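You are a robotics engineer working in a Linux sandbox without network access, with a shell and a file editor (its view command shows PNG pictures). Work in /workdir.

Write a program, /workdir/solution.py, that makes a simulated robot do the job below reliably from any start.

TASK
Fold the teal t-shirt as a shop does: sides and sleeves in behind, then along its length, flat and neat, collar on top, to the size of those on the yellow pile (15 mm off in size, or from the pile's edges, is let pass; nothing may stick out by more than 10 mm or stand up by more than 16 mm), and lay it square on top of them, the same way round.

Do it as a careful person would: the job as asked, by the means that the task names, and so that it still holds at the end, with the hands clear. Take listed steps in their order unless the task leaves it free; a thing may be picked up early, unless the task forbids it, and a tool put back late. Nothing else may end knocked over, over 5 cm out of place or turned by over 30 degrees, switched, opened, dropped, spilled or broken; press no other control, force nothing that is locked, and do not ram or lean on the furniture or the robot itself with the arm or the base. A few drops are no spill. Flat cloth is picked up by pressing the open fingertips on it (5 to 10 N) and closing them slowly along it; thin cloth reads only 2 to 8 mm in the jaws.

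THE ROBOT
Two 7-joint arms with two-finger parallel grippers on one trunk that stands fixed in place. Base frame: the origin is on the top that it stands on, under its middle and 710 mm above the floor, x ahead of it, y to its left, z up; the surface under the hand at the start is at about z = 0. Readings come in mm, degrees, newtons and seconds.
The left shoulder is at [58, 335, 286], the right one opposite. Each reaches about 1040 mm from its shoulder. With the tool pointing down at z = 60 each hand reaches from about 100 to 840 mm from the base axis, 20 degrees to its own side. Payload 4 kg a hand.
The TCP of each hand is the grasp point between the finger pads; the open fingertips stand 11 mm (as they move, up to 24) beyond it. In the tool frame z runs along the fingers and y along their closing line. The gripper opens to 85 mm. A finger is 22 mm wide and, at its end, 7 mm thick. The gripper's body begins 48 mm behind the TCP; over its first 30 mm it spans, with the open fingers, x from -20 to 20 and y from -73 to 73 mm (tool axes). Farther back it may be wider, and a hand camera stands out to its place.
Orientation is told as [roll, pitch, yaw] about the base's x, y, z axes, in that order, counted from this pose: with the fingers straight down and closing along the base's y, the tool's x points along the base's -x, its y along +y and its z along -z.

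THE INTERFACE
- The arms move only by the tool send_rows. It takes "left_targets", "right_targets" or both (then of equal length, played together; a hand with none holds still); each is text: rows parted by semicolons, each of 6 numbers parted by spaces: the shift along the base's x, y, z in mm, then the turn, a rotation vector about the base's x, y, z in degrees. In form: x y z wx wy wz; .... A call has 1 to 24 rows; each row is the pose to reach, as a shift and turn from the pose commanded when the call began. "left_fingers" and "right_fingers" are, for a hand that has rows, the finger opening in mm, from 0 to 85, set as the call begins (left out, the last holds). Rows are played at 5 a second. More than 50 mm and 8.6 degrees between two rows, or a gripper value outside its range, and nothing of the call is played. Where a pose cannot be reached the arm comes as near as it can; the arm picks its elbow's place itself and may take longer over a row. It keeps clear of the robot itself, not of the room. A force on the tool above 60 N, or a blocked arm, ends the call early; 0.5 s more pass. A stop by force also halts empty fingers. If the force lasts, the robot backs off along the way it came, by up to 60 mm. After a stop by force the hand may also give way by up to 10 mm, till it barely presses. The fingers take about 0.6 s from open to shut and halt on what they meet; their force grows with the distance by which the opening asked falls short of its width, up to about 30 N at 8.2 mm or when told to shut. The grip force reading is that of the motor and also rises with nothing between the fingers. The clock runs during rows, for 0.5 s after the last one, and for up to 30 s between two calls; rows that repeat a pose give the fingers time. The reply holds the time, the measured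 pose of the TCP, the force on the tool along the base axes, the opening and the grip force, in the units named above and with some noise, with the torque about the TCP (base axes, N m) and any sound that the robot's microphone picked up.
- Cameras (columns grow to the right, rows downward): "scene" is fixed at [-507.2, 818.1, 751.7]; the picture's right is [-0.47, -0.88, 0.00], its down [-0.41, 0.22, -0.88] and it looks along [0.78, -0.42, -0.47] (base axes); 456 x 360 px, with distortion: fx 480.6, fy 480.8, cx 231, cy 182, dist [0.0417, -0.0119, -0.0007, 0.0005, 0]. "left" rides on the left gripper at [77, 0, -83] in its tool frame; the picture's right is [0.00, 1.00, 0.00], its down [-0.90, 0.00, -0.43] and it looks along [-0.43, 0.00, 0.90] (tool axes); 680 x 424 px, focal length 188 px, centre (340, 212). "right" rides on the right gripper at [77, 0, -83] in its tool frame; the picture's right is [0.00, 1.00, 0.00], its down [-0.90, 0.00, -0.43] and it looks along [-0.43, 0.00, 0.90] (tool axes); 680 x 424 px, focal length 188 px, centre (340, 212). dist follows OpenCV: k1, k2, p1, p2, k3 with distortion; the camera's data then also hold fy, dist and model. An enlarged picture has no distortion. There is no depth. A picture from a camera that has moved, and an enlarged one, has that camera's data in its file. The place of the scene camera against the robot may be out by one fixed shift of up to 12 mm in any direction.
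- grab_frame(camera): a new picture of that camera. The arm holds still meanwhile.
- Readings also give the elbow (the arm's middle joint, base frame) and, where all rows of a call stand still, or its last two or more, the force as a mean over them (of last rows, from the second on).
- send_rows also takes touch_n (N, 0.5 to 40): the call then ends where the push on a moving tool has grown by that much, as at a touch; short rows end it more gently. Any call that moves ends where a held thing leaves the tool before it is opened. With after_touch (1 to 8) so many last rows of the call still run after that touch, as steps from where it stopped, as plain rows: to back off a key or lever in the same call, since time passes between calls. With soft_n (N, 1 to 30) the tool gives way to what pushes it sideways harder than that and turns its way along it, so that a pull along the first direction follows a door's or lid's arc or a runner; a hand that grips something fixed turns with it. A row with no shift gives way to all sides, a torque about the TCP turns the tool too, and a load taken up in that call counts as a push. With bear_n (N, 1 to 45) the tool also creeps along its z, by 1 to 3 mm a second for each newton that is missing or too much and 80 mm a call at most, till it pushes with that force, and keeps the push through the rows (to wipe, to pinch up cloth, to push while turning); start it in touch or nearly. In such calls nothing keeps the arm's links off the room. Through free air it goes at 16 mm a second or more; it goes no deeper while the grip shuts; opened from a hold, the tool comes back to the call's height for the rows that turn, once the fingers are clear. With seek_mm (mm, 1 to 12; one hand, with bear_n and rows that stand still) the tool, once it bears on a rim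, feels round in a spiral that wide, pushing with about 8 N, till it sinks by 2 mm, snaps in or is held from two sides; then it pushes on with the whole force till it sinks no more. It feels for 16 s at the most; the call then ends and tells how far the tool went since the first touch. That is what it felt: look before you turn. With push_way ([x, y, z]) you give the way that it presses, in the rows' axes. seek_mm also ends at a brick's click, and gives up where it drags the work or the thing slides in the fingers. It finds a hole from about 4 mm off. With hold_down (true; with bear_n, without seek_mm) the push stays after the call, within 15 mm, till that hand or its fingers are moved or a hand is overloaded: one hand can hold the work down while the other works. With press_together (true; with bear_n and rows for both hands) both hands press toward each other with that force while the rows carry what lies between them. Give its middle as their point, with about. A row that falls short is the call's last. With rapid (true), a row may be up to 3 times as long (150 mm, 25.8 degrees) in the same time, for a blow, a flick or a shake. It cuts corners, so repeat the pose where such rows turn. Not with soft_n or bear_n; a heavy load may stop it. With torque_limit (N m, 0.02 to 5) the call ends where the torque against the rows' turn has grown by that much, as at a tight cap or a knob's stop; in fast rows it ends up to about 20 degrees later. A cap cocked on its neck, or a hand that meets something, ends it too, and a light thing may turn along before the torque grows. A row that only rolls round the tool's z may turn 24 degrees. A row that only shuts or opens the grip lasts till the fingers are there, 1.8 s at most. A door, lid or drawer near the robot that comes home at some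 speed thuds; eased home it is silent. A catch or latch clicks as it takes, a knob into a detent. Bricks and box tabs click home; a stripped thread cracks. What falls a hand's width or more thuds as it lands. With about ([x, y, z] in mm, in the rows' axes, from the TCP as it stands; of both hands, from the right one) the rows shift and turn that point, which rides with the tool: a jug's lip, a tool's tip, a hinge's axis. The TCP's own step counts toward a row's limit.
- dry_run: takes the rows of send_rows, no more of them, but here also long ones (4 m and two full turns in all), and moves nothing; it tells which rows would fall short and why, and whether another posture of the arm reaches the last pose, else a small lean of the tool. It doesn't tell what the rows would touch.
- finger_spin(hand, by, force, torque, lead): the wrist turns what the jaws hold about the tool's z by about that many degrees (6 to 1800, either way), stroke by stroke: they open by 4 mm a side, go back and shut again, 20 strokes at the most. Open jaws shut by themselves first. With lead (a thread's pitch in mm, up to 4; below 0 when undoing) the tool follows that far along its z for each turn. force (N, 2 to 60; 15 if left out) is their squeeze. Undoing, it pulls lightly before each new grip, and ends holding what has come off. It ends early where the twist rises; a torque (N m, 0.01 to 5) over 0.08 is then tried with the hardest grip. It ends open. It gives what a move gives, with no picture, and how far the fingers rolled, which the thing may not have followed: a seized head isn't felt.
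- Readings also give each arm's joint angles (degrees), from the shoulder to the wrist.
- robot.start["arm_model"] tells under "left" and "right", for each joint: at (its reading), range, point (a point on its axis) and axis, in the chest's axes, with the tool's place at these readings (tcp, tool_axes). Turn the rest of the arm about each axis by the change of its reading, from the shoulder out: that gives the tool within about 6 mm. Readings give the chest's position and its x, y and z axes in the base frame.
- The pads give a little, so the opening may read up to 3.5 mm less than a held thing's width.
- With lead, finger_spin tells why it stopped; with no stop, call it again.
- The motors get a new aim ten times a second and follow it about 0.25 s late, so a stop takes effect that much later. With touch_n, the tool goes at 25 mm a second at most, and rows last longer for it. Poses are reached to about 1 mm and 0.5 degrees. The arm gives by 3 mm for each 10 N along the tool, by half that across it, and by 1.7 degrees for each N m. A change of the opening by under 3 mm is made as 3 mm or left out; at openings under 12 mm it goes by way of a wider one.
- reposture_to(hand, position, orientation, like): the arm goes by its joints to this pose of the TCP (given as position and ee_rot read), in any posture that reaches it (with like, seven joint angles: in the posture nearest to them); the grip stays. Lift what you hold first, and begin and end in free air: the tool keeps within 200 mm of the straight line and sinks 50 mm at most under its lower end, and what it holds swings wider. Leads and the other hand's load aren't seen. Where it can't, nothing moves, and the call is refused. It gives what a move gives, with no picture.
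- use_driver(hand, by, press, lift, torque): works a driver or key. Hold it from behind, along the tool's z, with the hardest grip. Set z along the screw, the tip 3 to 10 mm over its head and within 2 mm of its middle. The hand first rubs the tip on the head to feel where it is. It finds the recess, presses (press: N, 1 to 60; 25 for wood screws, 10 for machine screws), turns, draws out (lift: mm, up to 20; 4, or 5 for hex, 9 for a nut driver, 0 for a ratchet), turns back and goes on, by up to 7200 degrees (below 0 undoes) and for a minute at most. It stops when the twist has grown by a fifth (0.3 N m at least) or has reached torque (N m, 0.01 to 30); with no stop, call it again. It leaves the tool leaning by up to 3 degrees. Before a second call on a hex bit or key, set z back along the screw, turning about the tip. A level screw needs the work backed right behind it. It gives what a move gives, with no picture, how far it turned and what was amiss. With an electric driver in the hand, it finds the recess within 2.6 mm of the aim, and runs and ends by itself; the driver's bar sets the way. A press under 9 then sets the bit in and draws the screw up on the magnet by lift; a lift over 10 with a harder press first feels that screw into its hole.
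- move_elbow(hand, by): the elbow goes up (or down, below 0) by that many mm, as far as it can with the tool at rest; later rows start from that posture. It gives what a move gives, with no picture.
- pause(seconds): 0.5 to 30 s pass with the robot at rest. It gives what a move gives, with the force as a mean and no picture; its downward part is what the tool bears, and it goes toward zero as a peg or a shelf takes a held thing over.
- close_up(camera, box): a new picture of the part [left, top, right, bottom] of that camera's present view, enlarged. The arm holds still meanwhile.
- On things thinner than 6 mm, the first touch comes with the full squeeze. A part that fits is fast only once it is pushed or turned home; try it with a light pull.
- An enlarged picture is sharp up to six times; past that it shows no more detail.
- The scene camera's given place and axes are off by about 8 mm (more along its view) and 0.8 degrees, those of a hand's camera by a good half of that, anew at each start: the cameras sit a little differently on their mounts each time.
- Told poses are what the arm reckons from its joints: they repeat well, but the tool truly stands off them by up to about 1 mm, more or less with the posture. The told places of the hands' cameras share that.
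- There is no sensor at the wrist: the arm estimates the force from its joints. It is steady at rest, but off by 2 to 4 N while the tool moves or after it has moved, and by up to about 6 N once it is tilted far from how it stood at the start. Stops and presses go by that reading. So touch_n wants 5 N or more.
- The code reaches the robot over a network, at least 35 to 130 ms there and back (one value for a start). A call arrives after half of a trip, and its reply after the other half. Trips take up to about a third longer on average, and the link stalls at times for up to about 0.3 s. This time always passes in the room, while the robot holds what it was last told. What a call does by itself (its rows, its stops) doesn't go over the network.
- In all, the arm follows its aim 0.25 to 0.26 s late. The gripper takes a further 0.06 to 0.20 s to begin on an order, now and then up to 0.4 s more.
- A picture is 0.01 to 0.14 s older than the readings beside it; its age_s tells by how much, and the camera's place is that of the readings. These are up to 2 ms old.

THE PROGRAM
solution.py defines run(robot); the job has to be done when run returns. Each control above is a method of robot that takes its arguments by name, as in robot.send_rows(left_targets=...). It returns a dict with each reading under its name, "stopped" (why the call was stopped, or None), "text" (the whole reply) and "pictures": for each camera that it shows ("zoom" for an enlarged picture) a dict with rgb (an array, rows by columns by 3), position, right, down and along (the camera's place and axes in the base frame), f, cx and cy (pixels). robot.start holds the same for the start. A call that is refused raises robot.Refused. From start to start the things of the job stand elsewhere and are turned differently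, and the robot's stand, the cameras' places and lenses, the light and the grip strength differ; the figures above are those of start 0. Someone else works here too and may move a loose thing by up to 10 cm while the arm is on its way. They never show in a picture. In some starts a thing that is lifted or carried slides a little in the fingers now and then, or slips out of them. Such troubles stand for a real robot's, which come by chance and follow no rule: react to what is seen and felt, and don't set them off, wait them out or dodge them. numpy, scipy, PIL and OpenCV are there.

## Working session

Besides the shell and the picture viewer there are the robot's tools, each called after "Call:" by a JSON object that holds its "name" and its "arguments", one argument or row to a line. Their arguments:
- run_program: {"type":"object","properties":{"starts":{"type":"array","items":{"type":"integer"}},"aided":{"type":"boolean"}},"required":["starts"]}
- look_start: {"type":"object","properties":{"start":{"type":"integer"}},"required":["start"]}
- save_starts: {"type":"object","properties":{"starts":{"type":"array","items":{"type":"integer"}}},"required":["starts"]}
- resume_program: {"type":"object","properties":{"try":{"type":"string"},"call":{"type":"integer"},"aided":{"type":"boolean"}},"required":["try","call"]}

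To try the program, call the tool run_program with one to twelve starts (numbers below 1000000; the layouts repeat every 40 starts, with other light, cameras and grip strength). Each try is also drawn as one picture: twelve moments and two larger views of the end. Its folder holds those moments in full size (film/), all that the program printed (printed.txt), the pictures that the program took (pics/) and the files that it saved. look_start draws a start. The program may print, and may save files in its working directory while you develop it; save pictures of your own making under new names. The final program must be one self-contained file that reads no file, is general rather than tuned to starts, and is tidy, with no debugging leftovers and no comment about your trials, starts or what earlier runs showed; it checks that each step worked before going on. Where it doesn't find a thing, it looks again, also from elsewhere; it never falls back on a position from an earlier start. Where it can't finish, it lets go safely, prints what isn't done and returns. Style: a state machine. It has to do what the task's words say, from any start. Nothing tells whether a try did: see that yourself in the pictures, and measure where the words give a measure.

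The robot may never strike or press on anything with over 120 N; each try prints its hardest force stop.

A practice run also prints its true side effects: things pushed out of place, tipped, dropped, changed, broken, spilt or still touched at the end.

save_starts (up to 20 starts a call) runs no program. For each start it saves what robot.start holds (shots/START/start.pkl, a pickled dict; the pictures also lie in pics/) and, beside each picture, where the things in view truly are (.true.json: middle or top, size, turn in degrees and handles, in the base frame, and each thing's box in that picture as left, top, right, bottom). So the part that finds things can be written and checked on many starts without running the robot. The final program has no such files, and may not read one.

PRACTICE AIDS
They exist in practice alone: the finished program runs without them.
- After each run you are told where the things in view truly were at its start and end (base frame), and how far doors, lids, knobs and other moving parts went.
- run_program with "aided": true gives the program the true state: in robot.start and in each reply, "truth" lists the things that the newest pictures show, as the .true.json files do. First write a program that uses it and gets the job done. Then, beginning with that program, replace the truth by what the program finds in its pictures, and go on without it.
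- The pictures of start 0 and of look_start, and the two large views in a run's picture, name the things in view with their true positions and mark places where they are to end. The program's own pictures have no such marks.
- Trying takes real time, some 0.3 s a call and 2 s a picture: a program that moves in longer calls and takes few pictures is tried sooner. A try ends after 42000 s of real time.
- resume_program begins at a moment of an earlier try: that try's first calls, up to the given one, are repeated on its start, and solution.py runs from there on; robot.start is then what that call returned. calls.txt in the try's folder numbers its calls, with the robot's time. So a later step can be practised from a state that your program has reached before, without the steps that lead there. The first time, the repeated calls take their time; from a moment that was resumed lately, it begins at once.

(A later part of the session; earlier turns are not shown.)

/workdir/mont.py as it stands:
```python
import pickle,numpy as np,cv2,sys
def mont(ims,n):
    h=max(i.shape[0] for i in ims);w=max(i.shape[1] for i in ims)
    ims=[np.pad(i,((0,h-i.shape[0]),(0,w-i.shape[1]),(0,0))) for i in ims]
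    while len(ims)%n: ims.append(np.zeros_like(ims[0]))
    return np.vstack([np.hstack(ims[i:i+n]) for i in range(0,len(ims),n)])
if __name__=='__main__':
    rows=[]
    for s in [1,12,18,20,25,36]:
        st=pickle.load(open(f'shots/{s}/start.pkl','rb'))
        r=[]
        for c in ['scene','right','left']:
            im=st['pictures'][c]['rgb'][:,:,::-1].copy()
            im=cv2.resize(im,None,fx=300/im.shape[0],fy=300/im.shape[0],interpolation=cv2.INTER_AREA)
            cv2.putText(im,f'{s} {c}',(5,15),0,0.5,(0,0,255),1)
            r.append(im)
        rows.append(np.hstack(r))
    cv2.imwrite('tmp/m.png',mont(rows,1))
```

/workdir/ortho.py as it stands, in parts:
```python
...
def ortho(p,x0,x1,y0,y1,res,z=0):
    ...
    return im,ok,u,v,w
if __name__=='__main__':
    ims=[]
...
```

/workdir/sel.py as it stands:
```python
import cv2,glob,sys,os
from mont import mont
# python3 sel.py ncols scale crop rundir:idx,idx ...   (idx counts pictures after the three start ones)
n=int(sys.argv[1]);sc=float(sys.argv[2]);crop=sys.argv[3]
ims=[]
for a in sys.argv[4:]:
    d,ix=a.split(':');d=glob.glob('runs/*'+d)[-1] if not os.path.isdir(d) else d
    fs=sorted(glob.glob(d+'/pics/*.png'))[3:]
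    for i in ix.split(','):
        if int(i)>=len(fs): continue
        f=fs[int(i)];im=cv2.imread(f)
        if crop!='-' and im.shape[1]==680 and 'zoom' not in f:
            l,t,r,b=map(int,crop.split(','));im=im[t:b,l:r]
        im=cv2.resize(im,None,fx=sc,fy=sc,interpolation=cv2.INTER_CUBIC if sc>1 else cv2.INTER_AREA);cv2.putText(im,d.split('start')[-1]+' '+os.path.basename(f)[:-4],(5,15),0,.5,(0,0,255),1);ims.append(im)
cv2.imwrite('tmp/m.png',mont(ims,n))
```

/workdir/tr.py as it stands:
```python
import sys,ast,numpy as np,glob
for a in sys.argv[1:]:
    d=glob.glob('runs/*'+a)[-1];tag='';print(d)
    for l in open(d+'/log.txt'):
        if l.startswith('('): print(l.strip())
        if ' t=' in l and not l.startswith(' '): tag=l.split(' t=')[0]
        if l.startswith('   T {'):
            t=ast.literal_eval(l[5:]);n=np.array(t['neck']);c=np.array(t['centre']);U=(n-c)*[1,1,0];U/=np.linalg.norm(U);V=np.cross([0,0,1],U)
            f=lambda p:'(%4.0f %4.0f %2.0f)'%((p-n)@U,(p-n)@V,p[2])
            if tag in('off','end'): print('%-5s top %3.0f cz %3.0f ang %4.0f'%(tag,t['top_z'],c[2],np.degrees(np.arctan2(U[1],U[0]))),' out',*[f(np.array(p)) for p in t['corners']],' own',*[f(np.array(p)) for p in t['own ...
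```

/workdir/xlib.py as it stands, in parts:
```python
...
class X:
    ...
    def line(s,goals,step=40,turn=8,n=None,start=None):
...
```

Call:
{"name": "run_program", "arguments": {
  "starts": [34,74,114,154,194,234,274,314,354,394,434,474],
  "aided": true
}}

```text
start 34: the program ran to its end; ended at 116 s after 65 calls; force stops 0; side effects: none; picture: runs/009_start34/film.png
truly, at the start (base frame, mm): teal t-shirt middle [425.0, -8.0, 2.0], its own corners (two of the hem, then the upper outer ends) [[201.0, 113.0, 2.0], [242.0, -185.0, 3.0], [556.0, -223.0, 3.0], [494.0, 233.0, 3.0]], the middle of its top edge [603.0, 16.0, 2.0], 100% lying open; folded yellow t-shirt middle [274.0, 348.0, 30.0], turned -81.0 degrees; folded yellow t-shirt middle [268.0, 354.0, 10.0], turned -84.0 degrees; window handle middle [799.0, 106.0, 367.0], turned to 0.0 degrees (shut 0.0, open 90.0); yellow shampoo bar box middle [330.0, -343.0, 15.0], turned -93.0 degrees; purple scalp oil box middle [410.0, -410.0, 17.0], turned -88.0 degrees; green curl butter jar middle [240.0, -350.0, 21.0], turned -97.0 degrees; silver edge balm tin middle [310.0, -435.0, 14.0], turned -81.0 degrees
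truly, at the end (base frame, mm): teal t-shirt middle [247.0, 346.0, 49.0], its own corners (two of the hem, then the upper outer ends) [[316.0, 453.0, 32.0], [344.0, 297.0, 29.0], [287.0, 381.0, 46.0], [287.0, 347.0, 50.0]], the middle of its top edge [333.0, 362.0, 25.0], 30% lying open; folded yellow t-shirt middle [213.0, 339.0, 30.0], turned -81.0 degrees; folded yellow t-shirt middle [268.0, 354.0, 10.0], turned -84.0 degrees; yellow shampoo bar box middle [330.0, -343.0, 15.0], turned -93.0 degrees; purple scalp oil box middle [410.0, -410.0, 17.0], turned -88.0 degrees; silver edge balm tin middle [310.0, -435.0, 14.0], turned -81.0 degrees; green curl butter jar middle [240.0, -350.0, 21.0], turned -97.0 degrees; pink hair mask jar middle [220.0, -435.0, 21.0], turned -86.0 degrees; brown carton left top flap middle [395.0, -590.0, 10.0], turned to 0.0 degrees (shut 90.0, open 0.0); brown carton left wall middle [310.0, -590.0, 10.0], turned to 2.0 degrees (shut 90.0, open 0.0); brown carton front top flap middle [399.0, -620.0, 4.0], turned to 0.0 degrees (shut 90.0, open 0.0); brown carton middle [310.0, -620.0, 4.0], turned -90.0 degrees; brown carton left bottom flap middle [225.0, -590.0, 10.0], turned to 0.0 degrees (shut 90.0, open 0.0)
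truly, parts that move: window handle turns from 0 (shut) to 90 (open) degrees: 0 at the start, 0 to 0 on the way, 0 at the end; brown carton left top flap turns from 90 (shut) to 0 (open) degrees: 0 at the start, 0 to 0 on the way, 0 at the end; brown carton left wall turns from 90 (shut) to 0 (open) degrees: 2 at the start, 2 to 2 on the way, 2 at the end; brown carton front top flap turns from 90 (shut) to 0 (open) degrees: 0 at the start, 0 to 0 on the way, 0 at the end; brown carton left bottom flap turns from 90 (shut) to 0 (open) degrees: 0 at the start, 0 to 0 on the way, 0 at the end

start 74: the program ran to its end; ended at 103 s after 56 calls; force stops 0; side effects: tee pile is still touched; picture: runs/009_start74/film.png
truly, at the start (base frame, mm): teal t-shirt middle [425.0, -9.0, 2.0], its own corners (two of the hem, then the upper outer ends) [[202.0, 113.0, 2.0], [242.0, -185.0, 3.0], [556.0, -223.0, 3.0], [494.0, 233.0, 3.0]], the middle of its top edge [603.0, 16.0, 2.0], 100% lying open; folded yellow t-shirt middle [275.0, 347.0, 30.0], turned -81.0 degrees; folded yellow t-shirt middle [268.0, 354.0, 10.0], turned -84.0 degrees; yellow shampoo bar box middle [330.0, -343.0, 15.0], turned -93.0 degrees; purple scalp oil box middle [410.0, -410.0, 17.0], turned -88.0 degrees; green curl butter jar middle [240.0, -350.0, 21.0], turned -97.0 degrees; silver edge balm tin middle [310.0, -435.0, 14.0], turned -81.0 degrees
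truly, at the end (base frame, mm): teal t-shirt middle [261.0, 350.0, 54.0], its own corners (two of the hem, then the upper outer ends) [[346.0, 429.0, 31.0], [338.0, 318.0, 51.0], [340.0, 364.0, 50.0], [319.0, 399.0, 50.0]], the middle of its top edge [335.0, 337.0, 74.0], 27% lying open; folded yellow t-shirt middle [214.0, 337.0, 30.0], turned -79.0 degrees; folded yellow t-shirt middle [266.0, 354.0, 10.0], turned -84.0 degrees; yellow shampoo bar box middle [330.0, -343.0, 15.0], turned -93.0 degrees; purple scalp oil box middle [410.0, -410.0, 17.0], turned -88.0 degrees; silver edge balm tin middle [310.0, -435.0, 14.0], turned -81.0 degrees; green curl butter jar middle [240.0, -350.0, 21.0], turned -97.0 degrees; pink hair mask jar middle [220.0, -435.0, 21.0], turned -86.0 degrees; brown carton left top flap middle [395.0, -590.0, 10.0], turned to 0.0 degrees (shut 90.0, open 0.0); brown carton left wall middle [310.0, -590.0, 10.0], turned to 2.0 degrees (shut 90.0, open 0.0); brown carton front top flap middle [399.0, -620.0, 4.0], turned to 0.0 degrees (shut 90.0, open 0.0); brown carton middle [310.0, -620.0, 4.0], turned -90.0 degrees; brown carton left bottom flap middle [225.0, -590.0, 10.0], turned to 0.0 degrees (shut 90.0, open 0.0)
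truly, parts that move: brown carton left top flap turns from 90 (shut) to 0 (open) degrees: 0 at the start, 0 to 0 on the way, 0 at the end; brown carton left wall turns from 90 (shut) to 0 (open) degrees: 2 at the start, 2 to 2 on the way, 2 at the end; brown carton front top flap turns from 90 (shut) to 0 (open) degrees: 0 at the start, 0 to 0 on the way, 0 at the end; brown carton left bottom flap turns from 90 (shut) to 0 (open) degrees: 0 at the start, 0 to 0 on the way, 0 at the end; window handle turns from 0 (shut) to 90 (open) degrees: 0 at the start, 0 to 0 on the way, 0 at the end

start 114: the program ran to its end; ended at 115 s after 65 calls; force stops 0; side effects: tee pile is still touched; picture: runs/009_start114/film.png
truly, at the start (base frame, mm): teal t-shirt middle [425.0, -8.0, 2.0], its own corners (two of the hem, then the upper outer ends) [[201.0, 113.0, 2.0], [242.0, -185.0, 3.0], [556.0, -223.0, 3.0], [494.0, 233.0, 3.0]], the middle of its top edge [603.0, 16.0, 2.0], 100% lying open; yellow shampoo bar box middle [330.0, -343.0, 15.0], turned -93.0 degrees; folded yellow t-shirt middle [274.0, 348.0, 30.0], turned -81.0 degrees; purple scalp oil box middle [410.0, -410.0, 17.0], turned -88.0 degrees; folded yellow t-shirt middle [268.0, 354.0, 10.0], turned -84.0 degrees; silver edge balm tin middle [310.0, -435.0, 14.0], turned -81.0 degrees
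truly, at the end (base frame, mm): teal t-shirt middle [252.0, 348.0, 50.0], its own corners (two of the hem, then the upper outer ends) [[313.0, 408.0, 49.0], [341.0, 314.0, 27.0], [332.0, 357.0, 30.0], [312.0, 363.0, 52.0]], the middle of its top edge [339.0, 368.0, 47.0], 29% lying open; folded yellow t-shirt middle [213.0, 339.0, 30.0], turned -79.0 degrees; folded yellow t-shirt middle [268.0, 354.0, 10.0], turned -84.0 degrees; yellow shampoo bar box middle [330.0, -343.0, 15.0], turned -93.0 degrees; purple scalp oil box middle [410.0, -410.0, 17.0], turned -88.0 degrees; silver edge balm tin middle [310.0, -435.0, 14.0], turned -81.0 degrees; green curl butter jar middle [240.0, -350.0, 21.0], turned -97.0 degrees; pink hair mask jar middle [220.0, -435.0, 21.0], turned -86.0 degrees
truly, parts that move: brown carton left top flap turns from 90 (shut) to 0 (open) degrees: 0 at the start, 0 to 0 on the way, 0 at the end; brown carton left wall turns from 90 (shut) to 0 (open) degrees: 2 at the start, 2 to 2 on the way, 2 at the end; brown carton left bottom flap turns from 90 (shut) to 0 (open) degrees: 0 at the start, 0 to 0 on the way, 0 at the end

start 154: the program ran to its end; ended at 107 s after 56 calls; force stops 0; side effects: none; picture: runs/009_start154/film.png
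truly, at the start (base frame, mm): teal t-shirt middle [425.0, -8.0, 2.0], its own corners (two of the hem, then the upper outer ends) [[201.0, 113.0, 2.0], [242.0, -185.0, 3.0], [556.0, -223.0, 3.0], [494.0, 233.0, 3.0]], the middle of its top edge [603.0, 16.0, 2.0], 100% lying open; folded yellow t-shirt middle [274.0, 348.0, 30.0], turned -81.0 degrees; folded yellow t-shirt middle [268.0, 354.0, 10.0], turned -84.0 degrees; yellow shampoo bar box middle [330.0, -343.0, 15.0], turned -93.0 degrees; purple scalp oil box middle [410.0, -410.0, 17.0], turned -88.0 degrees; green curl butter jar middle [240.0, -350.0, 21.0], turned -97.0 degrees; window handle middle [799.0, 106.0, 367.0], turned to 0.0 degrees (shut 0.0, open 90.0); silver edge balm tin middle [310.0, -435.0, 14.0], turned -81.0 degrees
truly, at the end (base frame, mm): teal t-shirt middle [244.0, 342.0, 51.0], its own corners (two of the hem, then the upper outer ends) [[321.0, 431.0, 31.0], [331.0, 314.0, 46.0], [302.0, 364.0, 46.0], [288.0, 350.0, 54.0]], the middle of its top edge [332.0, 351.0, 32.0], 29% lying open; folded yellow t-shirt middle [212.0, 342.0, 30.0], turned -83.0 degrees; folded yellow t-shirt middle [268.0, 354.0, 10.0], turned -84.0 degrees; yellow shampoo bar box middle [330.0, -343.0, 15.0], turned -93.0 degrees; purple scalp oil box middle [410.0, -410.0, 17.0], turned -88.0 degrees; silver edge balm tin middle [310.0, -435.0, 14.0], turned -81.0 degrees; green curl butter jar middle [240.0, -350.0, 21.0], turned -97.0 degrees; pink hair mask jar middle [220.0, -435.0, 21.0], turned -86.0 degrees
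truly, parts that move: window handle turns from 0 (shut) to 90 (open) degrees: 0 at the start, 0 to 0 on the way, 0 at the end

start 194: the program ran to its end; ended at 86 s after 43 calls; force stops 0; side effects: none; picture: runs/009_start194/film.png
truly, at the start (base frame, mm): teal t-shirt middle [425.0, -9.0, 2.0], its own corners (two of the hem, then the upper outer ends) [[202.0, 113.0, 2.0], [242.0, -185.0, 3.0], [556.0, -223.0, 3.0], [494.0, 233.0, 3.0]], the middle of its top edge [603.0, 16.0, 2.0], 100% lying open; folded yellow t-shirt middle [275.0, 347.0, 30.0], turned -81.0 degrees; yellow shampoo bar box middle [330.0, -343.0, 15.0], turned -93.0 degrees; folded yellow t-shirt middle [268.0, 354.0, 10.0], turned -84.0 degrees; purple scalp oil box middle [410.0, -410.0, 17.0], turned -88.0 degrees; green curl butter jar middle [240.0, -350.0, 21.0], turned -97.0 degrees; silver edge balm tin middle [310.0, -435.0, 14.0], turned -81.0 degrees; pink hair mask jar middle [220.0, -435.0, 21.0], turned -86.0 degrees
truly, at the end (base frame, mm): teal t-shirt middle [253.0, 351.0, 50.0], its own corners (two of the hem, then the upper outer ends) [[361.0, 377.0, 31.0], [320.0, 351.0, 48.0], [280.0, 389.0, 61.0], [332.0, 469.0, 5.0]], the middle of its top edge [326.0, 338.0, 45.0], 30% lying open; folded yellow t-shirt middle [213.0, 339.0, 30.0], turned -82.0 degrees; folded yellow t-shirt middle [268.0, 354.0, 10.0], turned -84.0 degrees; yellow shampoo bar box middle [330.0, -343.0, 15.0], turned -93.0 degrees; purple scalp oil box middle [410.0, -410.0, 17.0], turned -88.0 degrees; silver edge balm tin middle [310.0, -435.0, 14.0], turned -81.0 degrees; green curl butter jar middle [240.0, -350.0, 21.0], turned -97.0 degrees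; pink hair mask jar middle [220.0, -435.0, 21.0], turned -86.0 degrees; brown carton left top flap middle [395.0, -590.0, 10.0], turned to 0.0 degrees (shut 90.0, open 0.0); brown carton left wall middle [310.0, -590.0, 10.0], turned to 2.0 degrees (shut 90.0, open 0.0); brown carton front top flap middle [399.0, -620.0, 4.0], turned to 0.0 degrees (shut 90.0, open 0.0); brown carton middle [310.0, -620.0, 4.0], turned -90.0 degrees
truly, parts that move: brown carton left top flap turns from 90 (shut) to 0 (open) degrees: 0 at the start, 0 to 0 on the way, 0 at the end; brown carton left wall turns from 90 (shut) to 0 (open) degrees: 2 at the start, 2 to 2 on the way, 2 at the end; brown carton front top flap turns from 90 (shut) to 0 (open) degrees: 0 at the start, 0 to 0 on the way, 0 at the end; brown carton left bottom flap turns from 90 (shut) to 0 (open) degrees: 0 at the start, 0 to 0 on the way, 0 at the end; window handle turns from 0 (shut) to 90 (open) degrees: 0 at the start, 0 to 0 on the way, 0 at the end

start 234: the program ran to its end; ended at 112 s after 57 calls; force stops 0; side effects: tee pile is still touched; picture: runs/009_start234/film.png
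truly, at the start (base frame, mm): teal t-shirt middle [425.0, -8.0, 2.0], its own corners (two of the hem, then the upper outer ends) [[201.0, 113.0, 2.0], [242.0, -185.0, 3.0], [556.0, -223.0, 3.0], [494.0, 233.0, 3.0]], the middle of its top edge [603.0, 16.0, 2.0], 100% lying open; folded yellow t-shirt middle [274.0, 348.0, 30.0], turned -81.0 degrees; folded yellow t-shirt middle [268.0, 354.0, 10.0], turned -84.0 degrees; yellow shampoo bar box middle [330.0, -343.0, 15.0], turned -93.0 degrees; window handle middle [799.0, 106.0, 367.0], turned to 0.0 degrees (shut 0.0, open 90.0); purple scalp oil box middle [410.0, -410.0, 17.0], turned -88.0 degrees; green curl butter jar middle [240.0, -350.0, 21.0], turned -97.0 degrees; silver edge balm tin middle [310.0, -435.0, 14.0], turned -81.0 degrees
truly, at the end (base frame, mm): teal t-shirt middle [254.0, 326.0, 53.0], its own corners (two of the hem, then the upper outer ends) [[310.0, 376.0, 48.0], [331.0, 407.0, 33.0], [255.0, 305.0, 80.0], [221.0, 335.0, 63.0]], the middle of its top edge [320.0, 285.0, 44.0], 28% lying open; folded yellow t-shirt middle [210.0, 348.0, 30.0], turned -87.0 degrees; folded yellow t-shirt middle [268.0, 354.0, 10.0], turned -84.0 degrees; purple scalp oil box middle [410.0, -410.0, 17.0], turned -88.0 degrees; yellow shampoo bar box middle [330.0, -343.0, 15.0], turned -93.0 degrees; silver edge balm tin middle [310.0, -435.0, 14.0], turned -81.0 degrees; green curl butter jar middle [240.0, -350.0, 21.0], turned -97.0 degrees; pink hair mask jar middle [220.0, -435.0, 21.0], turned -86.0 degrees
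truly, parts that move: window handle turns from 0 (shut) to 90 (open) degrees: 0 at the start, 0 to 0 on the way, 0 at the end; brown carton left top flap turns from 90 (shut) to 0 (open) degrees: 0 at the start, 0 to 0 on the way, 0 at the end; brown carton front top flap turns from 90 (shut) to 0 (open) degrees: 0 at the start, 0 to 0 on the way, 0 at the end; brown carton left bottom flap turns from 90 (shut) to 0 (open) degrees: 0 at the start, 0 to 0 on the way, 0 at the end

start 274: the program ran to its end; ended at 117 s after 65 calls; force stops 0; side effects: tee pile is still touched; picture: runs/009_start274/film.png
truly, at the start (base frame, mm): teal t-shirt middle [425.0, -9.0, 2.0], its own corners (two of the hem, then the upper outer ends) [[202.0, 113.0, 2.0], [242.0, -185.0, 3.0], [556.0, -223.0, 3.0], [494.0, 233.0, 3.0]], the middle of its top edge [603.0, 16.0, 2.0], 100% lying open; folded yellow t-shirt middle [275.0, 347.0, 30.0], turned -81.0 degrees; folded yellow t-shirt middle [268.0, 354.0, 10.0], turned -84.0 degrees; yellow shampoo bar box middle [330.0, -343.0, 15.0], turned -93.0 degrees; purple scalp oil box middle [410.0, -410.0, 17.0], turned -88.0 degrees; green curl butter jar middle [240.0, -350.0, 21.0], turned -97.0 degrees; silver edge balm tin middle [310.0, -435.0, 14.0], turned -81.0 degrees
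truly, at the end (base frame, mm): teal t-shirt middle [246.0, 352.0, 52.0], its own corners (two of the hem, then the upper outer ends) [[348.0, 395.0, 31.0], [356.0, 351.0, 33.0], [256.0, 401.0, 69.0], [237.0, 355.0, 59.0]], the middle of its top edge [315.0, 385.0, 46.0], 27% lying open; folded yellow t-shirt middle [216.0, 336.0, 30.0], turned -76.0 degrees; folded yellow t-shirt middle [264.0, 354.0, 10.0], turned -84.0 degrees; yellow shampoo bar box middle [330.0, -343.0, 15.0], turned -93.0 degrees; purple scalp oil box middle [410.0, -410.0, 17.0], turned -88.0 degrees; silver edge balm tin middle [310.0, -435.0, 14.0], turned -81.0 degrees; green curl butter jar middle [240.0, -350.0, 21.0], turned -97.0 degrees; pink hair mask jar middle [220.0, -435.0, 21.0], turned -86.0 degrees
truly, parts that move: brown carton left top flap turns from 90 (shut) to 0 (open) degrees: 0 at the start, 0 to 0 on the way, 0 at the end; brown carton left wall turns from 90 (shut) to 0 (open) degrees: 2 at the start, 2 to 2 on the way, 2 at the end; brown carton front top flap turns from 90 (shut) to 0 (open) degrees: 0 at the start, 0 to 0 on the way, 0 at the end; brown carton left bottom flap turns from 90 (shut) to 0 (open) degrees: 0 at the start, 0 to 0 on the way, 0 at the end

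start 314: the program ran to its end; ended at 115 s after 66 calls; force stops 0; side effects: tee pile is still touched; picture: runs/009_start314/film.png
truly, at the start (base frame, mm): teal t-shirt middle [425.0, -8.0, 2.0], its own corners (two of the hem, then the upper outer ends) [[201.0, 113.0, 2.0], [242.0, -185.0, 3.0], [556.0, -223.0, 3.0], [494.0, 233.0, 3.0]], the middle of its top edge [603.0, 16.0, 2.0], 100% lying open; folded yellow t-shirt middle [274.0, 348.0, 30.0], turned -81.0 degrees; folded yellow t-shirt middle [268.0, 354.0, 10.0], turned -84.0 degrees; yellow shampoo bar box middle [330.0, -343.0, 15.0], turned -93.0 degrees; window handle middle [799.0, 106.0, 367.0], turned to 0.0 degrees (shut 0.0, open 90.0); purple scalp oil box middle [410.0, -410.0, 17.0], turned -88.0 degrees; green curl butter jar middle [240.0, -350.0, 21.0], turned -97.0 degrees; silver edge balm tin middle [310.0, -435.0, 14.0], turned -81.0 degrees
truly, at the end (base frame, mm): teal t-shirt middle [240.0, 351.0, 53.0], its own corners (two of the hem, then the upper outer ends) [[343.0, 381.0, 36.0], [351.0, 352.0, 33.0], [247.0, 391.0, 56.0], [215.0, 393.0, 49.0]], the middle of its top edge [322.0, 371.0, 58.0], 26% lying open; folded yellow t-shirt middle [214.0, 338.0, 30.0], turned -78.0 degrees; folded yellow t-shirt middle [268.0, 354.0, 10.0], turned -84.0 degrees; yellow shampoo bar box middle [330.0, -343.0, 15.0], turned -93.0 degrees; purple scalp oil box middle [410.0, -410.0, 17.0], turned -88.0 degrees; silver edge balm tin middle [310.0, -435.0, 14.0], turned -81.0 degrees; green curl butter jar middle [240.0, -350.0, 21.0], turned -97.0 degrees; pink hair mask jar middle [220.0, -435.0, 21.0], turned -86.0 degrees
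truly, parts that move: window handle turns from 0 (shut) to 90 (open) degrees: 0 at the start, 0 to 0 on the way, 0 at the end; brown carton left top flap turns from 90 (shut) to 0 (open) degrees: 0 at the start, 0 to 0 on the way, 0 at the end; brown carton left wall turns from 90 (shut) to 0 (open) degrees: 2 at the start, 2 to 2 on the way, 2 at the end; brown carton front top flap turns from 90 (shut) to 0 (open) degrees: 0 at the start, 0 to 0 on the way, 0 at the end; brown carton left bottom flap turns from 90 (shut) to 0 (open) degrees: 0 at the start, 0 to 0 on the way, 0 at the end

start 354: the program ran to its end; ended at 112 s after 56 calls; force stops 0; side effects: none; picture: runs/009_start354/film.png
truly, at the start (base frame, mm): teal t-shirt middle [425.0, -9.0, 2.0], its own corners (two of the hem, then the upper outer ends) [[202.0, 113.0, 2.0], [242.0, -185.0, 3.0], [556.0, -223.0, 3.0], [494.0, 233.0, 3.0]], the middle of its top edge [603.0, 16.0, 2.0], 100% lying open; folded yellow t-shirt middle [275.0, 347.0, 30.0], turned -81.0 degrees; folded yellow t-shirt middle [268.0, 354.0, 10.0], turned -84.0 degrees; yellow shampoo bar box middle [330.0, -343.0, 15.0], turned -93.0 degrees; window handle middle [799.0, 106.0, 367.0], turned to 0.0 degrees (shut 0.0, open 90.0); purple scalp oil box middle [410.0, -410.0, 17.0], turned -88.0 degrees; green curl butter jar middle [240.0, -350.0, 21.0], turned -97.0 degrees; silver edge balm tin middle [310.0, -435.0, 14.0], turned -81.0 degrees
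truly, at the end (base frame, mm): teal t-shirt middle [244.0, 351.0, 53.0], its own corners (two of the hem, then the upper outer ends) [[320.0, 373.0, 40.0], [334.0, 344.0, 42.0], [276.0, 399.0, 59.0], [221.0, 404.0, 52.0]], the middle of its top edge [335.0, 360.0, 35.0], 25% lying open; folded yellow t-shirt middle [215.0, 336.0, 30.0], turned -77.0 degrees; folded yellow t-shirt middle [268.0, 354.0, 10.0], turned -84.0 degrees; yellow shampoo bar box middle [330.0, -343.0, 15.0], turned -93.0 degrees; purple scalp oil box middle [410.0, -410.0, 17.0], turned -88.0 degrees; silver edge balm tin middle [310.0, -435.0, 14.0], turned -81.0 degrees; green curl butter jar middle [240.0, -350.0, 21.0], turned -97.0 degrees; pink hair mask jar middle [220.0, -435.0, 21.0], turned -86.0 degrees
truly, parts that move: window handle turns from 0 (shut) to 90 (open) degrees: 0 at the start, 0 to 0 on the way, 0 at the end; brown carton left top flap turns from 90 (shut) to 0 (open) degrees: 0 at the start, 0 to 0 on the way, 0 at the end; brown carton front top flap turns from 90 (shut) to 0 (open) degrees: 0 at the start, 0 to 0 on the way, 0 at the end; brown carton left wall turns from 90 (shut) to 0 (open) degrees: 2 at the start, 2 to 2 on the way, 2 at the end

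start 394: the program ran to its end; ended at 133 s after 67 calls; force stops 1, the hardest at 88 N; side effects: none; picture: runs/009_start394/film.png
truly, at the start (base frame, mm): teal t-shirt middle [425.0, -8.0, 2.0], its own corners (two of the hem, then the upper outer ends) [[201.0, 113.0, 2.0], [242.0, -185.0, 3.0], [556.0, -223.0, 3.0], [494.0, 233.0, 3.0]], the middle of its top edge [603.0, 16.0, 2.0], 100% lying open; folded yellow t-shirt middle [274.0, 348.0, 30.0], turned -81.0 degrees; folded yellow t-shirt middle [268.0, 354.0, 10.0], turned -84.0 degrees; yellow shampoo bar box middle [330.0, -343.0, 15.0], turned -93.0 degrees; purple scalp oil box middle [410.0, -410.0, 17.0], turned -88.0 degrees; green curl butter jar middle [240.0, -350.0, 21.0], turned -97.0 degrees; silver edge balm tin middle [310.0, -435.0, 14.0], turned -81.0 degrees
truly, at the end (base frame, mm): teal t-shirt middle [231.0, 339.0, 56.0], its own corners (two of the hem, then the upper outer ends) [[194.0, 358.0, 44.0], [178.0, 317.0, 32.0], [191.0, 372.0, 59.0], [223.0, 338.0, 63.0]], the middle of its top edge [199.0, 336.0, 42.0], 22% lying open; folded yellow t-shirt middle [274.0, 348.0, 30.0], turned -81.0 degrees; folded yellow t-shirt middle [268.0, 354.0, 10.0], turned -84.0 degrees; purple scalp oil box middle [410.0, -410.0, 17.0], turned -88.0 degrees; yellow shampoo bar box middle [330.0, -343.0, 15.0], turned -93.0 degrees; silver edge balm tin middle [310.0, -435.0, 14.0], turned -81.0 degrees; green curl butter jar middle [240.0, -350.0, 21.0], turned -97.0 degrees; pink hair mask jar middle [220.0, -435.0, 21.0], turned -86.0 degrees; brown carton left top flap middle [395.0, -590.0, 10.0], turned to 0.0 degrees (shut 90.0, open 0.0); brown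 carton left wall middle [310.0, -590.0, 10.0], turned to 2.0 degrees (shut 90.0, open 0.0); brown carton front top flap middle [399.0, -620.0, 4.0], turned to 0.0 degrees (shut 90.0, open 0.0); brown carton middle [310.0, -620.0, 4.0], turned -90.0 degrees; brown carton left bottom flap middle [225.0, -590.0, 10.0], turned to 0.0 degrees (shut 90.0, open 0.0)
truly, parts that move: brown carton left top flap turns from 90 (shut) to 0 (open) degrees: 0 at the start, 0 to 0 on the way, 0 at the end; brown carton left wall turns from 90 (shut) to 0 (open) degrees: 2 at the start, 2 to 2 on the way, 2 at the end; brown carton left bottom flap turns from 90 (shut) to 0 (open) degrees: 0 at the start, 0 to 0 on the way, 0 at the end; window handle turns from 0 (shut) to 90 (open) degrees: 0 at the start, 0 to 0 on the way, 0 at the end; brown carton front top flap turns from 90 (shut) to 0 (open) degrees: 0 at the start, 0 to 0 on the way, 0 at the end

start 434: the program ran to its end; ended at 124 s after 69 calls; force stops 0; side effects: none; picture: runs/009_start434/film.png
truly, at the start (base frame, mm): teal t-shirt middle [425.0, -8.0, 2.0], its own corners (two of the hem, then the upper outer ends) [[201.0, 113.0, 2.0], [242.0, -185.0, 3.0], [556.0, -223.0, 3.0], [494.0, 233.0, 3.0]], the middle of its top edge [603.0, 16.0, 2.0], 100% lying open; yellow shampoo bar box middle [330.0, -343.0, 15.0], turned -93.0 degrees; purple scalp oil box middle [410.0, -410.0, 17.0], turned -88.0 degrees; folded yellow t-shirt middle [274.0, 348.0, 30.0], turned -81.0 degrees; green curl butter jar middle [240.0, -350.0, 21.0], turned -97.0 degrees; silver edge balm tin middle [310.0, -435.0, 14.0], turned -81.0 degrees; pink hair mask jar middle [220.0, -435.0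, 21.0], turned -86.0 degrees
truly, at the end (base frame, mm): teal t-shirt middle [246.0, 342.0, 54.0], its own corners (two of the hem, then the upper outer ends) [[327.0, 371.0, 41.0], [328.0, 335.0, 42.0], [285.0, 389.0, 56.0], [292.0, 305.0, 56.0]], the middle of its top edge [325.0, 373.0, 45.0], 24% lying open; folded yellow t-shirt middle [213.0, 338.0, 30.0], turned -81.0 degrees; folded yellow t-shirt middle [267.0, 354.0, 10.0], turned -84.0 degrees; yellow shampoo bar box middle [330.0, -343.0, 15.0], turned -93.0 degrees; purple scalp oil box middle [410.0, -410.0, 17.0], turned -88.0 degrees; silver edge balm tin middle [310.0, -435.0, 14.0], turned -81.0 degrees; green curl butter jar middle [240.0, -350.0, 21.0], turned -97.0 degrees; pink hair mask jar middle [220.0, -435.0, 21.0], turned -86.0 degrees; brown carton left top flap middle [395.0, -590.0, 10.0], turned to 0.0 degrees (shut 90.0, open 0.0); brown carton left wall middle [310.0, -590.0, 10.0], turned to 2.0 degrees (shut 90.0, open 0.0); brown carton front top flap middle [399.0, -620.0, 4.0], turned to 0.0 degrees (shut 90.0, open 0.0); brown carton middle [310.0, -620.0, 4.0], turned -90.0 degrees; brown carton left bottom flap middle [225.0, -590.0, 10.0], turned to 0.0 degrees (shut 90.0, open 0.0)
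truly, parts that move: brown carton left top flap turns from 90 (shut) to 0 (open) degrees: 0 at the start, 0 to 0 on the way, 0 at the end; brown carton front top flap turns from 90 (shut) to 0 (open) degrees: 0 at the start, 0 to 0 on the way, 0 at the end; brown carton left wall turns from 90 (shut) to 0 (open) degrees: 2 at the start, 2 to 2 on the way, 2 at the end; brown carton left bottom flap turns from 90 (shut) to 0 (open) degrees: 0 at the start, 0 to 0 on the way, 0 at the end; window handle turns from 0 (shut) to 90 (open) degrees: 0 at the start, 0 to 0 on the way, 0 at the end

start 474: the program ran to its end; ended at 99 s after 56 calls; force stops 0; side effects: tee pile is still touched; picture: runs/009_start474/film.png
truly, at the start (base frame, mm): teal t-shirt middle [425.0, -9.0, 2.0], its own corners (two of the hem, then the upper outer ends) [[202.0, 113.0, 2.0], [242.0, -185.0, 3.0], [556.0, -223.0, 3.0], [494.0, 233.0, 3.0]], the middle of its top edge [603.0, 16.0, 2.0], 100% lying open; folded yellow t-shirt middle [275.0, 347.0, 30.0], turned -81.0 degrees; folded yellow t-shirt middle [268.0, 354.0, 10.0], turned -84.0 degrees; yellow shampoo bar box middle [330.0, -343.0, 15.0], turned -93.0 degrees; purple scalp oil box middle [410.0, -410.0, 17.0], turned -88.0 degrees; green curl butter jar middle [240.0, -350.0, 21.0], turned -97.0 degrees
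truly, at the end (base frame, mm): teal t-shirt middle [238.0, 349.0, 53.0], its own corners (two of the hem, then the upper outer ends) [[335.0, 370.0, 41.0], [334.0, 361.0, 40.0], [262.0, 397.0, 65.0], [227.0, 362.0, 50.0]], the middle of its top edge [319.0, 371.0, 51.0], 24% lying open; folded yellow t-shirt middle [214.0, 337.0, 30.0], turned -78.0 degrees; folded yellow t-shirt middle [267.0, 354.0, 10.0], turned -84.0 degrees; yellow shampoo bar box middle [330.0, -343.0, 15.0], turned -93.0 degrees; purple scalp oil box middle [410.0, -410.0, 17.0], turned -88.0 degrees; silver edge balm tin middle [310.0, -435.0, 14.0], turned -81.0 degrees; green curl butter jar middle [240.0, -350.0, 21.0], turned -97.0 degrees; pink hair mask jar middle [220.0, -435.0, 21.0], turned -86.0 degrees; brown carton left top flap middle [395.0, -590.0, 10.0], turned to 0.0 degrees (shut 90.0, open 0.0); brown carton left wall middle [310.0, -590.0, 10.0], turned to 2.0 degrees (shut 90.0, open 0.0); brown carton front top flap middle [399.0, -620.0, 4.0], turned to 0.0 degrees (shut 90.0, open 0.0); brown carton middle [310.0, -620.0, 4.0], turned -90.0 degrees
truly, parts that move: window handle turns from 0 (shut) to 90 (open) degrees: 0 at the start, 0 to 0 on the way, 0 at the end; brown carton left top flap turns from 90 (shut) to 0 (open) degrees: 0 at the start, 0 to 0 on the way, 0 at the end; brown carton left wall turns from 90 (shut) to 0 (open) degrees: 2 at the start, 2 to 2 on the way, 2 at the end; brown carton front top flap turns from 90 (shut) to 0 (open) degrees: 0 at the start, 0 to 0 on the way, 0 at the end
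```

```bash
cd /workdir; python3 tr.py $(for k in 0 1 2 3 4 5 6 7 8 9 10 11; do echo 009_start$((34+40*k)); done) | grep -v "^end\|^runs" | sed 's/  */ /g; s/( /(/g'; grep -h "STOP\|REFUSED" runs/009_*/log.txt; grep "^end" runs/009_start34/log.txt
```

```text
('U', (73, 73), (96, 96), 40, 0, 'slide', 1)
off top 17 cz 4 ang -1 out (-362 -132 12) (9 -74 10) (-116 209 3) (-403 75 2) own (-403 75 2) (-372 -65 2) (-85 55 1) (-116 209 3)
off top 25 cz 7 ang 6 out (-373 -93 12) (-3 -82 9) (-19 94 10) (-376 92 4) own (-380 71 2) (-373 -34 1) (-75 45 1) (-74 -24 5)
off top 33 cz 11 ang 7 out (-187 -85 12) (-7 -94 23) (-14 96 9) (-180 92 9) own (-14 96 9) (-17 -74 9) (-52 27 5) (-59 -6 11)
off top 30 cz 10 ang 8 out (-192 -83 6) (-9 -95 20) (-13 95 10) (-180 93 5) own (-13 95 10) (-19 -75 7) (-52 27 5) (-60 -7 11)
off top 31 cz 10 ang 10 out (-194 -85 10) (-15 -101 14) (-21 103 20) (-185 91 13) own (-13 95 6) (-20 -77 7) (-54 25 5) (-60 -6 10)
('U', (60, 76), (84, 98), 40, 0, 'fly', 0)
off top 18 cz 5 ang -4 out (-360 -129 14) (10 -74 13) (-125 207 2) (-406 65 3) own (-406 65 3) (-371 -45 2) (-84 55 2) (-125 207 2)
off top 24 cz 7 ang 6 out (-371 -87 12) (-4 -86 8) (-6 70 10) (-364 108 6) own (-368 98 2) (-366 -14 2) (-65 42 1) (-66 -18 5)
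off top 33 cz 11 ang 10 out (-187 -70 16) (-13 -104 25) (-7 109 5) (-171 87 19) own (-7 109 5) (-5 -56 6) (-33 12 6) (-45 8 11)
('U', (50, 78), (74, 100), 50, 0, 'slide', 1)
off top 18 cz 5 ang -2 out (-361 -116 5) (8 -86 5) (-116 202 2) (-400 66 12) own (-400 66 12) (-362 -30 2) (-70 33 1) (-116 202 2)
off top 33 cz 8 ang 5 out (-366 -83 6) (-5 -58 1) (-17 90 10) (-372 45 6) own (-361 -21 7) (-363 -6 1) (-70 36 1) (-55 -17 15)
off top 31 cz 12 ang 12 out (-188 -65 17) (-24 -119 7) (-14 104 11) (-184 80 14) own (-20 46 18) (-23 -63 4) (-13 -12 1) (-30 -4 12)
off top 30 cz 11 ang 12 out (-191 -64 13) (-23 -119 7) (-13 104 11) (-184 83 7) own (-19 46 18) (-22 -63 4) (-12 -13 1) (-29 -4 12)
off top 32 cz 11 ang 12 out (-196 -62 18) (-27 -121 10) (-15 105 10) (-187 84 8) own (-21 46 15) (-26 -67 4) (-15 -15 1) (-32 -2 12)
('U', (60, 76), (84, 98), 40, 1, 'slide', 0)
off top 20 cz 5 ang -2 out (-360 -123 14) (10 -73 11) (-116 207 2) (-401 72 2) own (-401 72 2) (-370 -38 2) (-78 -41 1) (-116 207 2)
off top 25 cz 8 ang 6 out (-377 -77 10) (-6 -79 10) (-21 92 11) (-378 67 13) own (-375 19 2) (-370 -1 1) (-83 -53 1) (-68 -22 16)
off top 32 cz 14 ang 5 out (-178 -83 17) (-13 -105 7) (-19 104 15) (-180 80 19) own (-15 68 12) (-23 -41 11) (-38 16 10) (-46 8 23)
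off top 32 cz 13 ang 9 out (-184 -81 21) (-15 -106 11) (-21 104 14) (-184 83 19) own (-16 68 11) (-26 -42 10) (-40 15 8) (-50 7 19)
('U', (60, 76), (84, 98), 60, 2, 'direct', 0)
off top 18 cz 5 ang -3 out (-359 -128 12) (10 -75 11) (-121 207 2) (-403 68 6) own (-403 68 6) (-369 -43 2) (-84 37 1) (-121 207 2)
off top 29 cz 9 ang 4 out (-365 -89 7) (3 -69 7) (-17 94 5) (-375 51 4) own (-369 -5 2) (-363 -12 2) (-71 31 1) (-76 -7 5)
('F', (96, 96), 'arc', 'tow', 0)
off top 17 cz 4 ang -12 out (-105 -200 4) (4 82 10) (-363 135 17) (-398 -83 2) own (-398 -83 2) (-371 80 13) (-81 -40 10) (-116 -206 1)
off top 41 cz 7 ang -24 out (15 -49 2) (-8 81 10) (-380 70 17) (-370 -97 7) own (-375 -48 21) (-376 15 15) (-74 -51 7) (-80 11 15)
off top 61 cz 17 ang 93 out (-171 -53 13) (-16 -80 16) (-1 87 10) (-168 127 10) own (-117 118 17) (-55 101 17) (-58 -18 44) (-96 -24 48)
('F', (90, 98), 'low', 'tow', 1)
off top 18 cz 4 ang -11 out (-104 -198 4) (1 85 6) (-363 135 8) (-398 -87 2) own (-398 -87 2) (-371 80 14) (-77 -36 10) (-115 -203 1)
off top 41 cz 7 ang -22 out (16 -50 5) (-13 84 7) (-381 69 9) (-372 -91 14) own (-378 -38 18) (-377 13 14) (-68 -47 5) (-91 2 18)
off top 38 cz 14 ang 161 out (-157 92 18) (-188 -64 7) (-11 -100 5) (16 57 12) own (13 0 14) (-1 -43 8) (-54 41 28) (-100 6 18)
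off top 37 cz 13 ang 161 out (-155 92 18) (-188 -63 13) (-10 -102 4) (18 57 12) own (14 -1 14) (1 -43 8) (-53 41 25) (-100 5 18)
('F', (90, 98), 'tent', 'tow', 1)
off top 20 cz 4 ang -13 out (-83 -176 7) (-1 92 9) (-361 133 7) (-392 -96 12) own (-392 -92 2) (-368 75 11) (-66 -30 9) (-115 -191 1)
off top 43 cz 8 ang -26 out (15 -45 11) (-20 92 9) (-381 55 7) (-363 -103 3) own (-367 -50 20) (-373 -3 13) (-59 -40 7) (-85 -0 26)
off top 52 cz 16 ang 156 out (-167 72 27) (-183 -75 12) (5 -85 4) (13 76 2) own (8 16 11) (7 -24 10) (-81 35 11) (-113 48 8)
off top 45 cz 15 ang 155 out (-169 70 24) (-186 -78 7) (6 -84 4) (11 77 2) own (9 17 11) (8 -23 9) (-81 34 10) (-115 47 8)
('F', (90, 98), 'fast', 'tow', 0)
off top 17 cz 4 ang -11 out (-110 -208 2) (3 83 10) (-360 139 5) (-397 -86 2) own (-397 -86 2) (-370 82 13) (-79 -40 9) (-110 -208 2)
off top 33 cz 7 ang -24 out (16 -49 5) (-11 84 11) (-382 70 6) (-372 -83 13) own (-369 -30 14) (-379 12 14) (-70 -52 6) (-79 42 24)
off top 47 cz 14 ang 160 out (-180 81 9) (-195 -81 13) (-9 -85 10) (-0 53 13) own (-33 7 9) (-26 -27 7) (-62 40 19) (-124 53 11)
('F', (84, 98), 'hem', 'fly', 0)
off top 18 cz 4 ang -11 out (-114 -206 2) (4 85 6) (-362 129 9) (-397 -85 13) own (-397 -84 2) (-367 59 9) (-64 -36 8) (-114 -206 2)
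off top 54 cz 8 ang -21 out (14 -49 2) (-9 84 6) (-379 62 9) (-375 -73 5) own (-370 -23 17) (-370 -9 10) (-56 -46 6) (-81 1 17)
off top 42 cz 14 ang -21 out (-2 -68 13) (-9 85 4) (-178 73 14) (-179 -78 18) own (-1 -13 5) (-5 34 6) (-56 -45 5) (-80 2 16)
off top 37 cz 13 ang -25 out (-2 -75 6) (-12 86 7) (-173 71 19) (-164 -80 14) own (8 -23 2) (-4 38 7) (-49 -37 5) (-80 1 17)
('F', (90, 98), 'deep', 'fly', 1)
off top 17 cz 4 ang -12 out (-114 -208 1) (1 86 5) (-364 134 6) (-398 -91 2) own (-398 -91 2) (-371 78 13) (-77 -35 9) (-114 -208 1)
off top 38 cz 7 ang -23 out (-2 -73 10) (-13 86 6) (-382 67 7) (-371 -94 3) own (-377 -41 22) (-377 11 14) (-69 -46 7) (-92 18 35)
off top 62 cz 15 ang -86 out (95 36 9) (-46 110 16) (-123 -39 6) (22 -108 5) own (-30 -85 14) (-72 -61 12) (3 -59 14) (-64 -18 8)
off top 44 cz 13 ang -84 out (102 33 9) (-35 113 12) (-118 -34 6) (23 -109 5) own (-28 -85 12) (-68 -60 12) (7 -61 13) (-59 -16 8)
('F', (84, 98), 'mid', 'tow', 0)
off top 17 cz 4 ang -11 out (-112 -206 3) (4 86 4) (-359 127 6) (-397 -82 13) own (-397 -81 2) (-367 58 11) (-64 -36 9) (-112 -206 3)
off top 46 cz 8 ang -23 out (15 -48 3) (-12 85 4) (-378 60 7) (-373 -82 11) own (-375 -25 23) (-371 -9 10) (-57 -47 5) (-84 5 24)
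off top 39 cz 15 ang 157 out (-166 69 20) (-174 -69 13) (1 -82 3) (11 66 6) own (9 5 18) (4 -9 9) (-50 41 23) (-99 15 10)
STOP stopped in row 4 (left hand): the force on the tool passed its limit at 88 N (the readings are from after the stop); the commanded pose is now the measured one
end t=115.5 real 3016 stop None
```

```bash
cd /workdir && cat > om.py <<'E'
import cv2,glob,sys,os,json,numpy as np,re
from mont import mont
from ortho import ortho
# python3 om.py ncols res half z run:idx,..  top-down crops round the teal blob
def load(f):
    p=json.load(open(f[:-4]+'.json'));p['rgb']=cv2.imread(f)[:,:,::-1].copy();return p
def top(fs,res,half,z):
    ps=[load(f) for f in fs];cs=[]
    for p in ps:
        im,ok,u,v,w=ortho(p,-200,900,-500,900,4.,z);im=im.astype(int)
        m=ok&(im[...,1]-im[...,0]>12)&(im[...,2]-im[...,0]>10)&(im[...,1]>im[...,2]-8)
        cs.append(m)
    m=cv2.morphologyEx(np.any(cs,0).astype('u1'),cv2.MORPH_OPEN,np.ones((5,5)));i,j=np.nonzero(m)
    if not len(i): i=j=np.array([150])
    cx,cy=900-4*(i.min()+i.max())/2,900-4*(j.min()+j.max())/2
    out=None;best=None
    for p in ps:
        im,ok,u,v,w=ortho(p,cx-half,cx+half,cy-half,cy+half,res,z)
        sc=np.where(ok,1000/np.maximum(w,1),-1)*np.where((v>232)&(p['f']<200),.01*(v<330),1)
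        if out is None: out,best=im,sc
        else: k=sc>best;out[k]=im[k];best=np.maximum(best,sc)
    out=out[:,:,::-1].copy();n=out.shape[0]
    for k in range(0,int(2*half),50): cv2.line(out,(int(k/res),n-6),(int(k/res),n),(0,0,0),1)
    return out
if __name__=='__main__':
    n=int(sys.argv[1]);res=float(sys.argv[2]);half=float(sys.argv[3]);z=float(sys.argv[4]);ims=[]
    for a in sys.argv[5:]:
        d,ix=a.split(':');d=glob.glob('runs/*'+d)[-1];fs=sorted(glob.glob(d+'/pics/*.png'))[3:]
        for i in ix.split(','):
            f=[fs[int(k)] for k in i.split('+')];im=top(f,res,half,z)
            cv2.putText(im,d.split('start')[-1]+' '+os.path.basename(f[0])[:-4],(5,15),0,.45,(0,0,255),1);ims.append(im)
    cv2.imwrite('tmp/m.png',mont(ims,n))
E
for n in 34 234 394; do ls runs/009_start$n/pics | grep png | tail -n +4 | tr '\n' ' '; echo; done
python3 om.py 6 1.6 230 8 009_start34:2+3 009_start74:2+3 009_start114:2+3 009_start154:2+3 009_start194:2+3 009_start234:1+2,3+4 009_start274:3+4 009_start314:3+4 009_start354:3+4 009_start394:3+4 009_start434:3+4; cp tmp/m.png tmp/m1.png
python3 sel.py 6 .9 190,80,490,310 009_start34:6,7 009_start74:6,7 009_start114:6,7 009_start154:6,7 009_start234:7,8 009_start274:7,8 009_start314:7,8 009_start354:7,8 009_start394:5,6,7,8 009_start434:7,8 009_start474:7,8
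```

```text
014_left.png 015_right.png 026_left.png 027_right.png 035_left.png 036_right.png 041_left.png 042_right.png 052_left.png 053_right.png 064_left.png 065_right.png 069_left.png 072_left.png 073_right.png 075_left.png 076_right.png 080_left.png 081_right.png 082_zoom.png 
011_scene.png 017_left.png 018_right.png 028_left.png 029_right.png 038_left.png 039_right.png 042_left.png 044_right.png 054_left.png 059_left.png 060_right.png 062_left.png 063_right.png 066_left.png 067_right.png 070_left.png 071_right.png 072_zoom.png 
012_scene.png 018_left.png 019_right.png 029_left.png 030_right.png 041_left.png 042_right.png 053_left.png 054_right.png 063_left.png 065_left.png 066_right.png 070_left.png 071_right.png 075_left.png 076_right.png 078_left.png 079_right.png 083_left.png 084_right.png 085_zoom.png 
```

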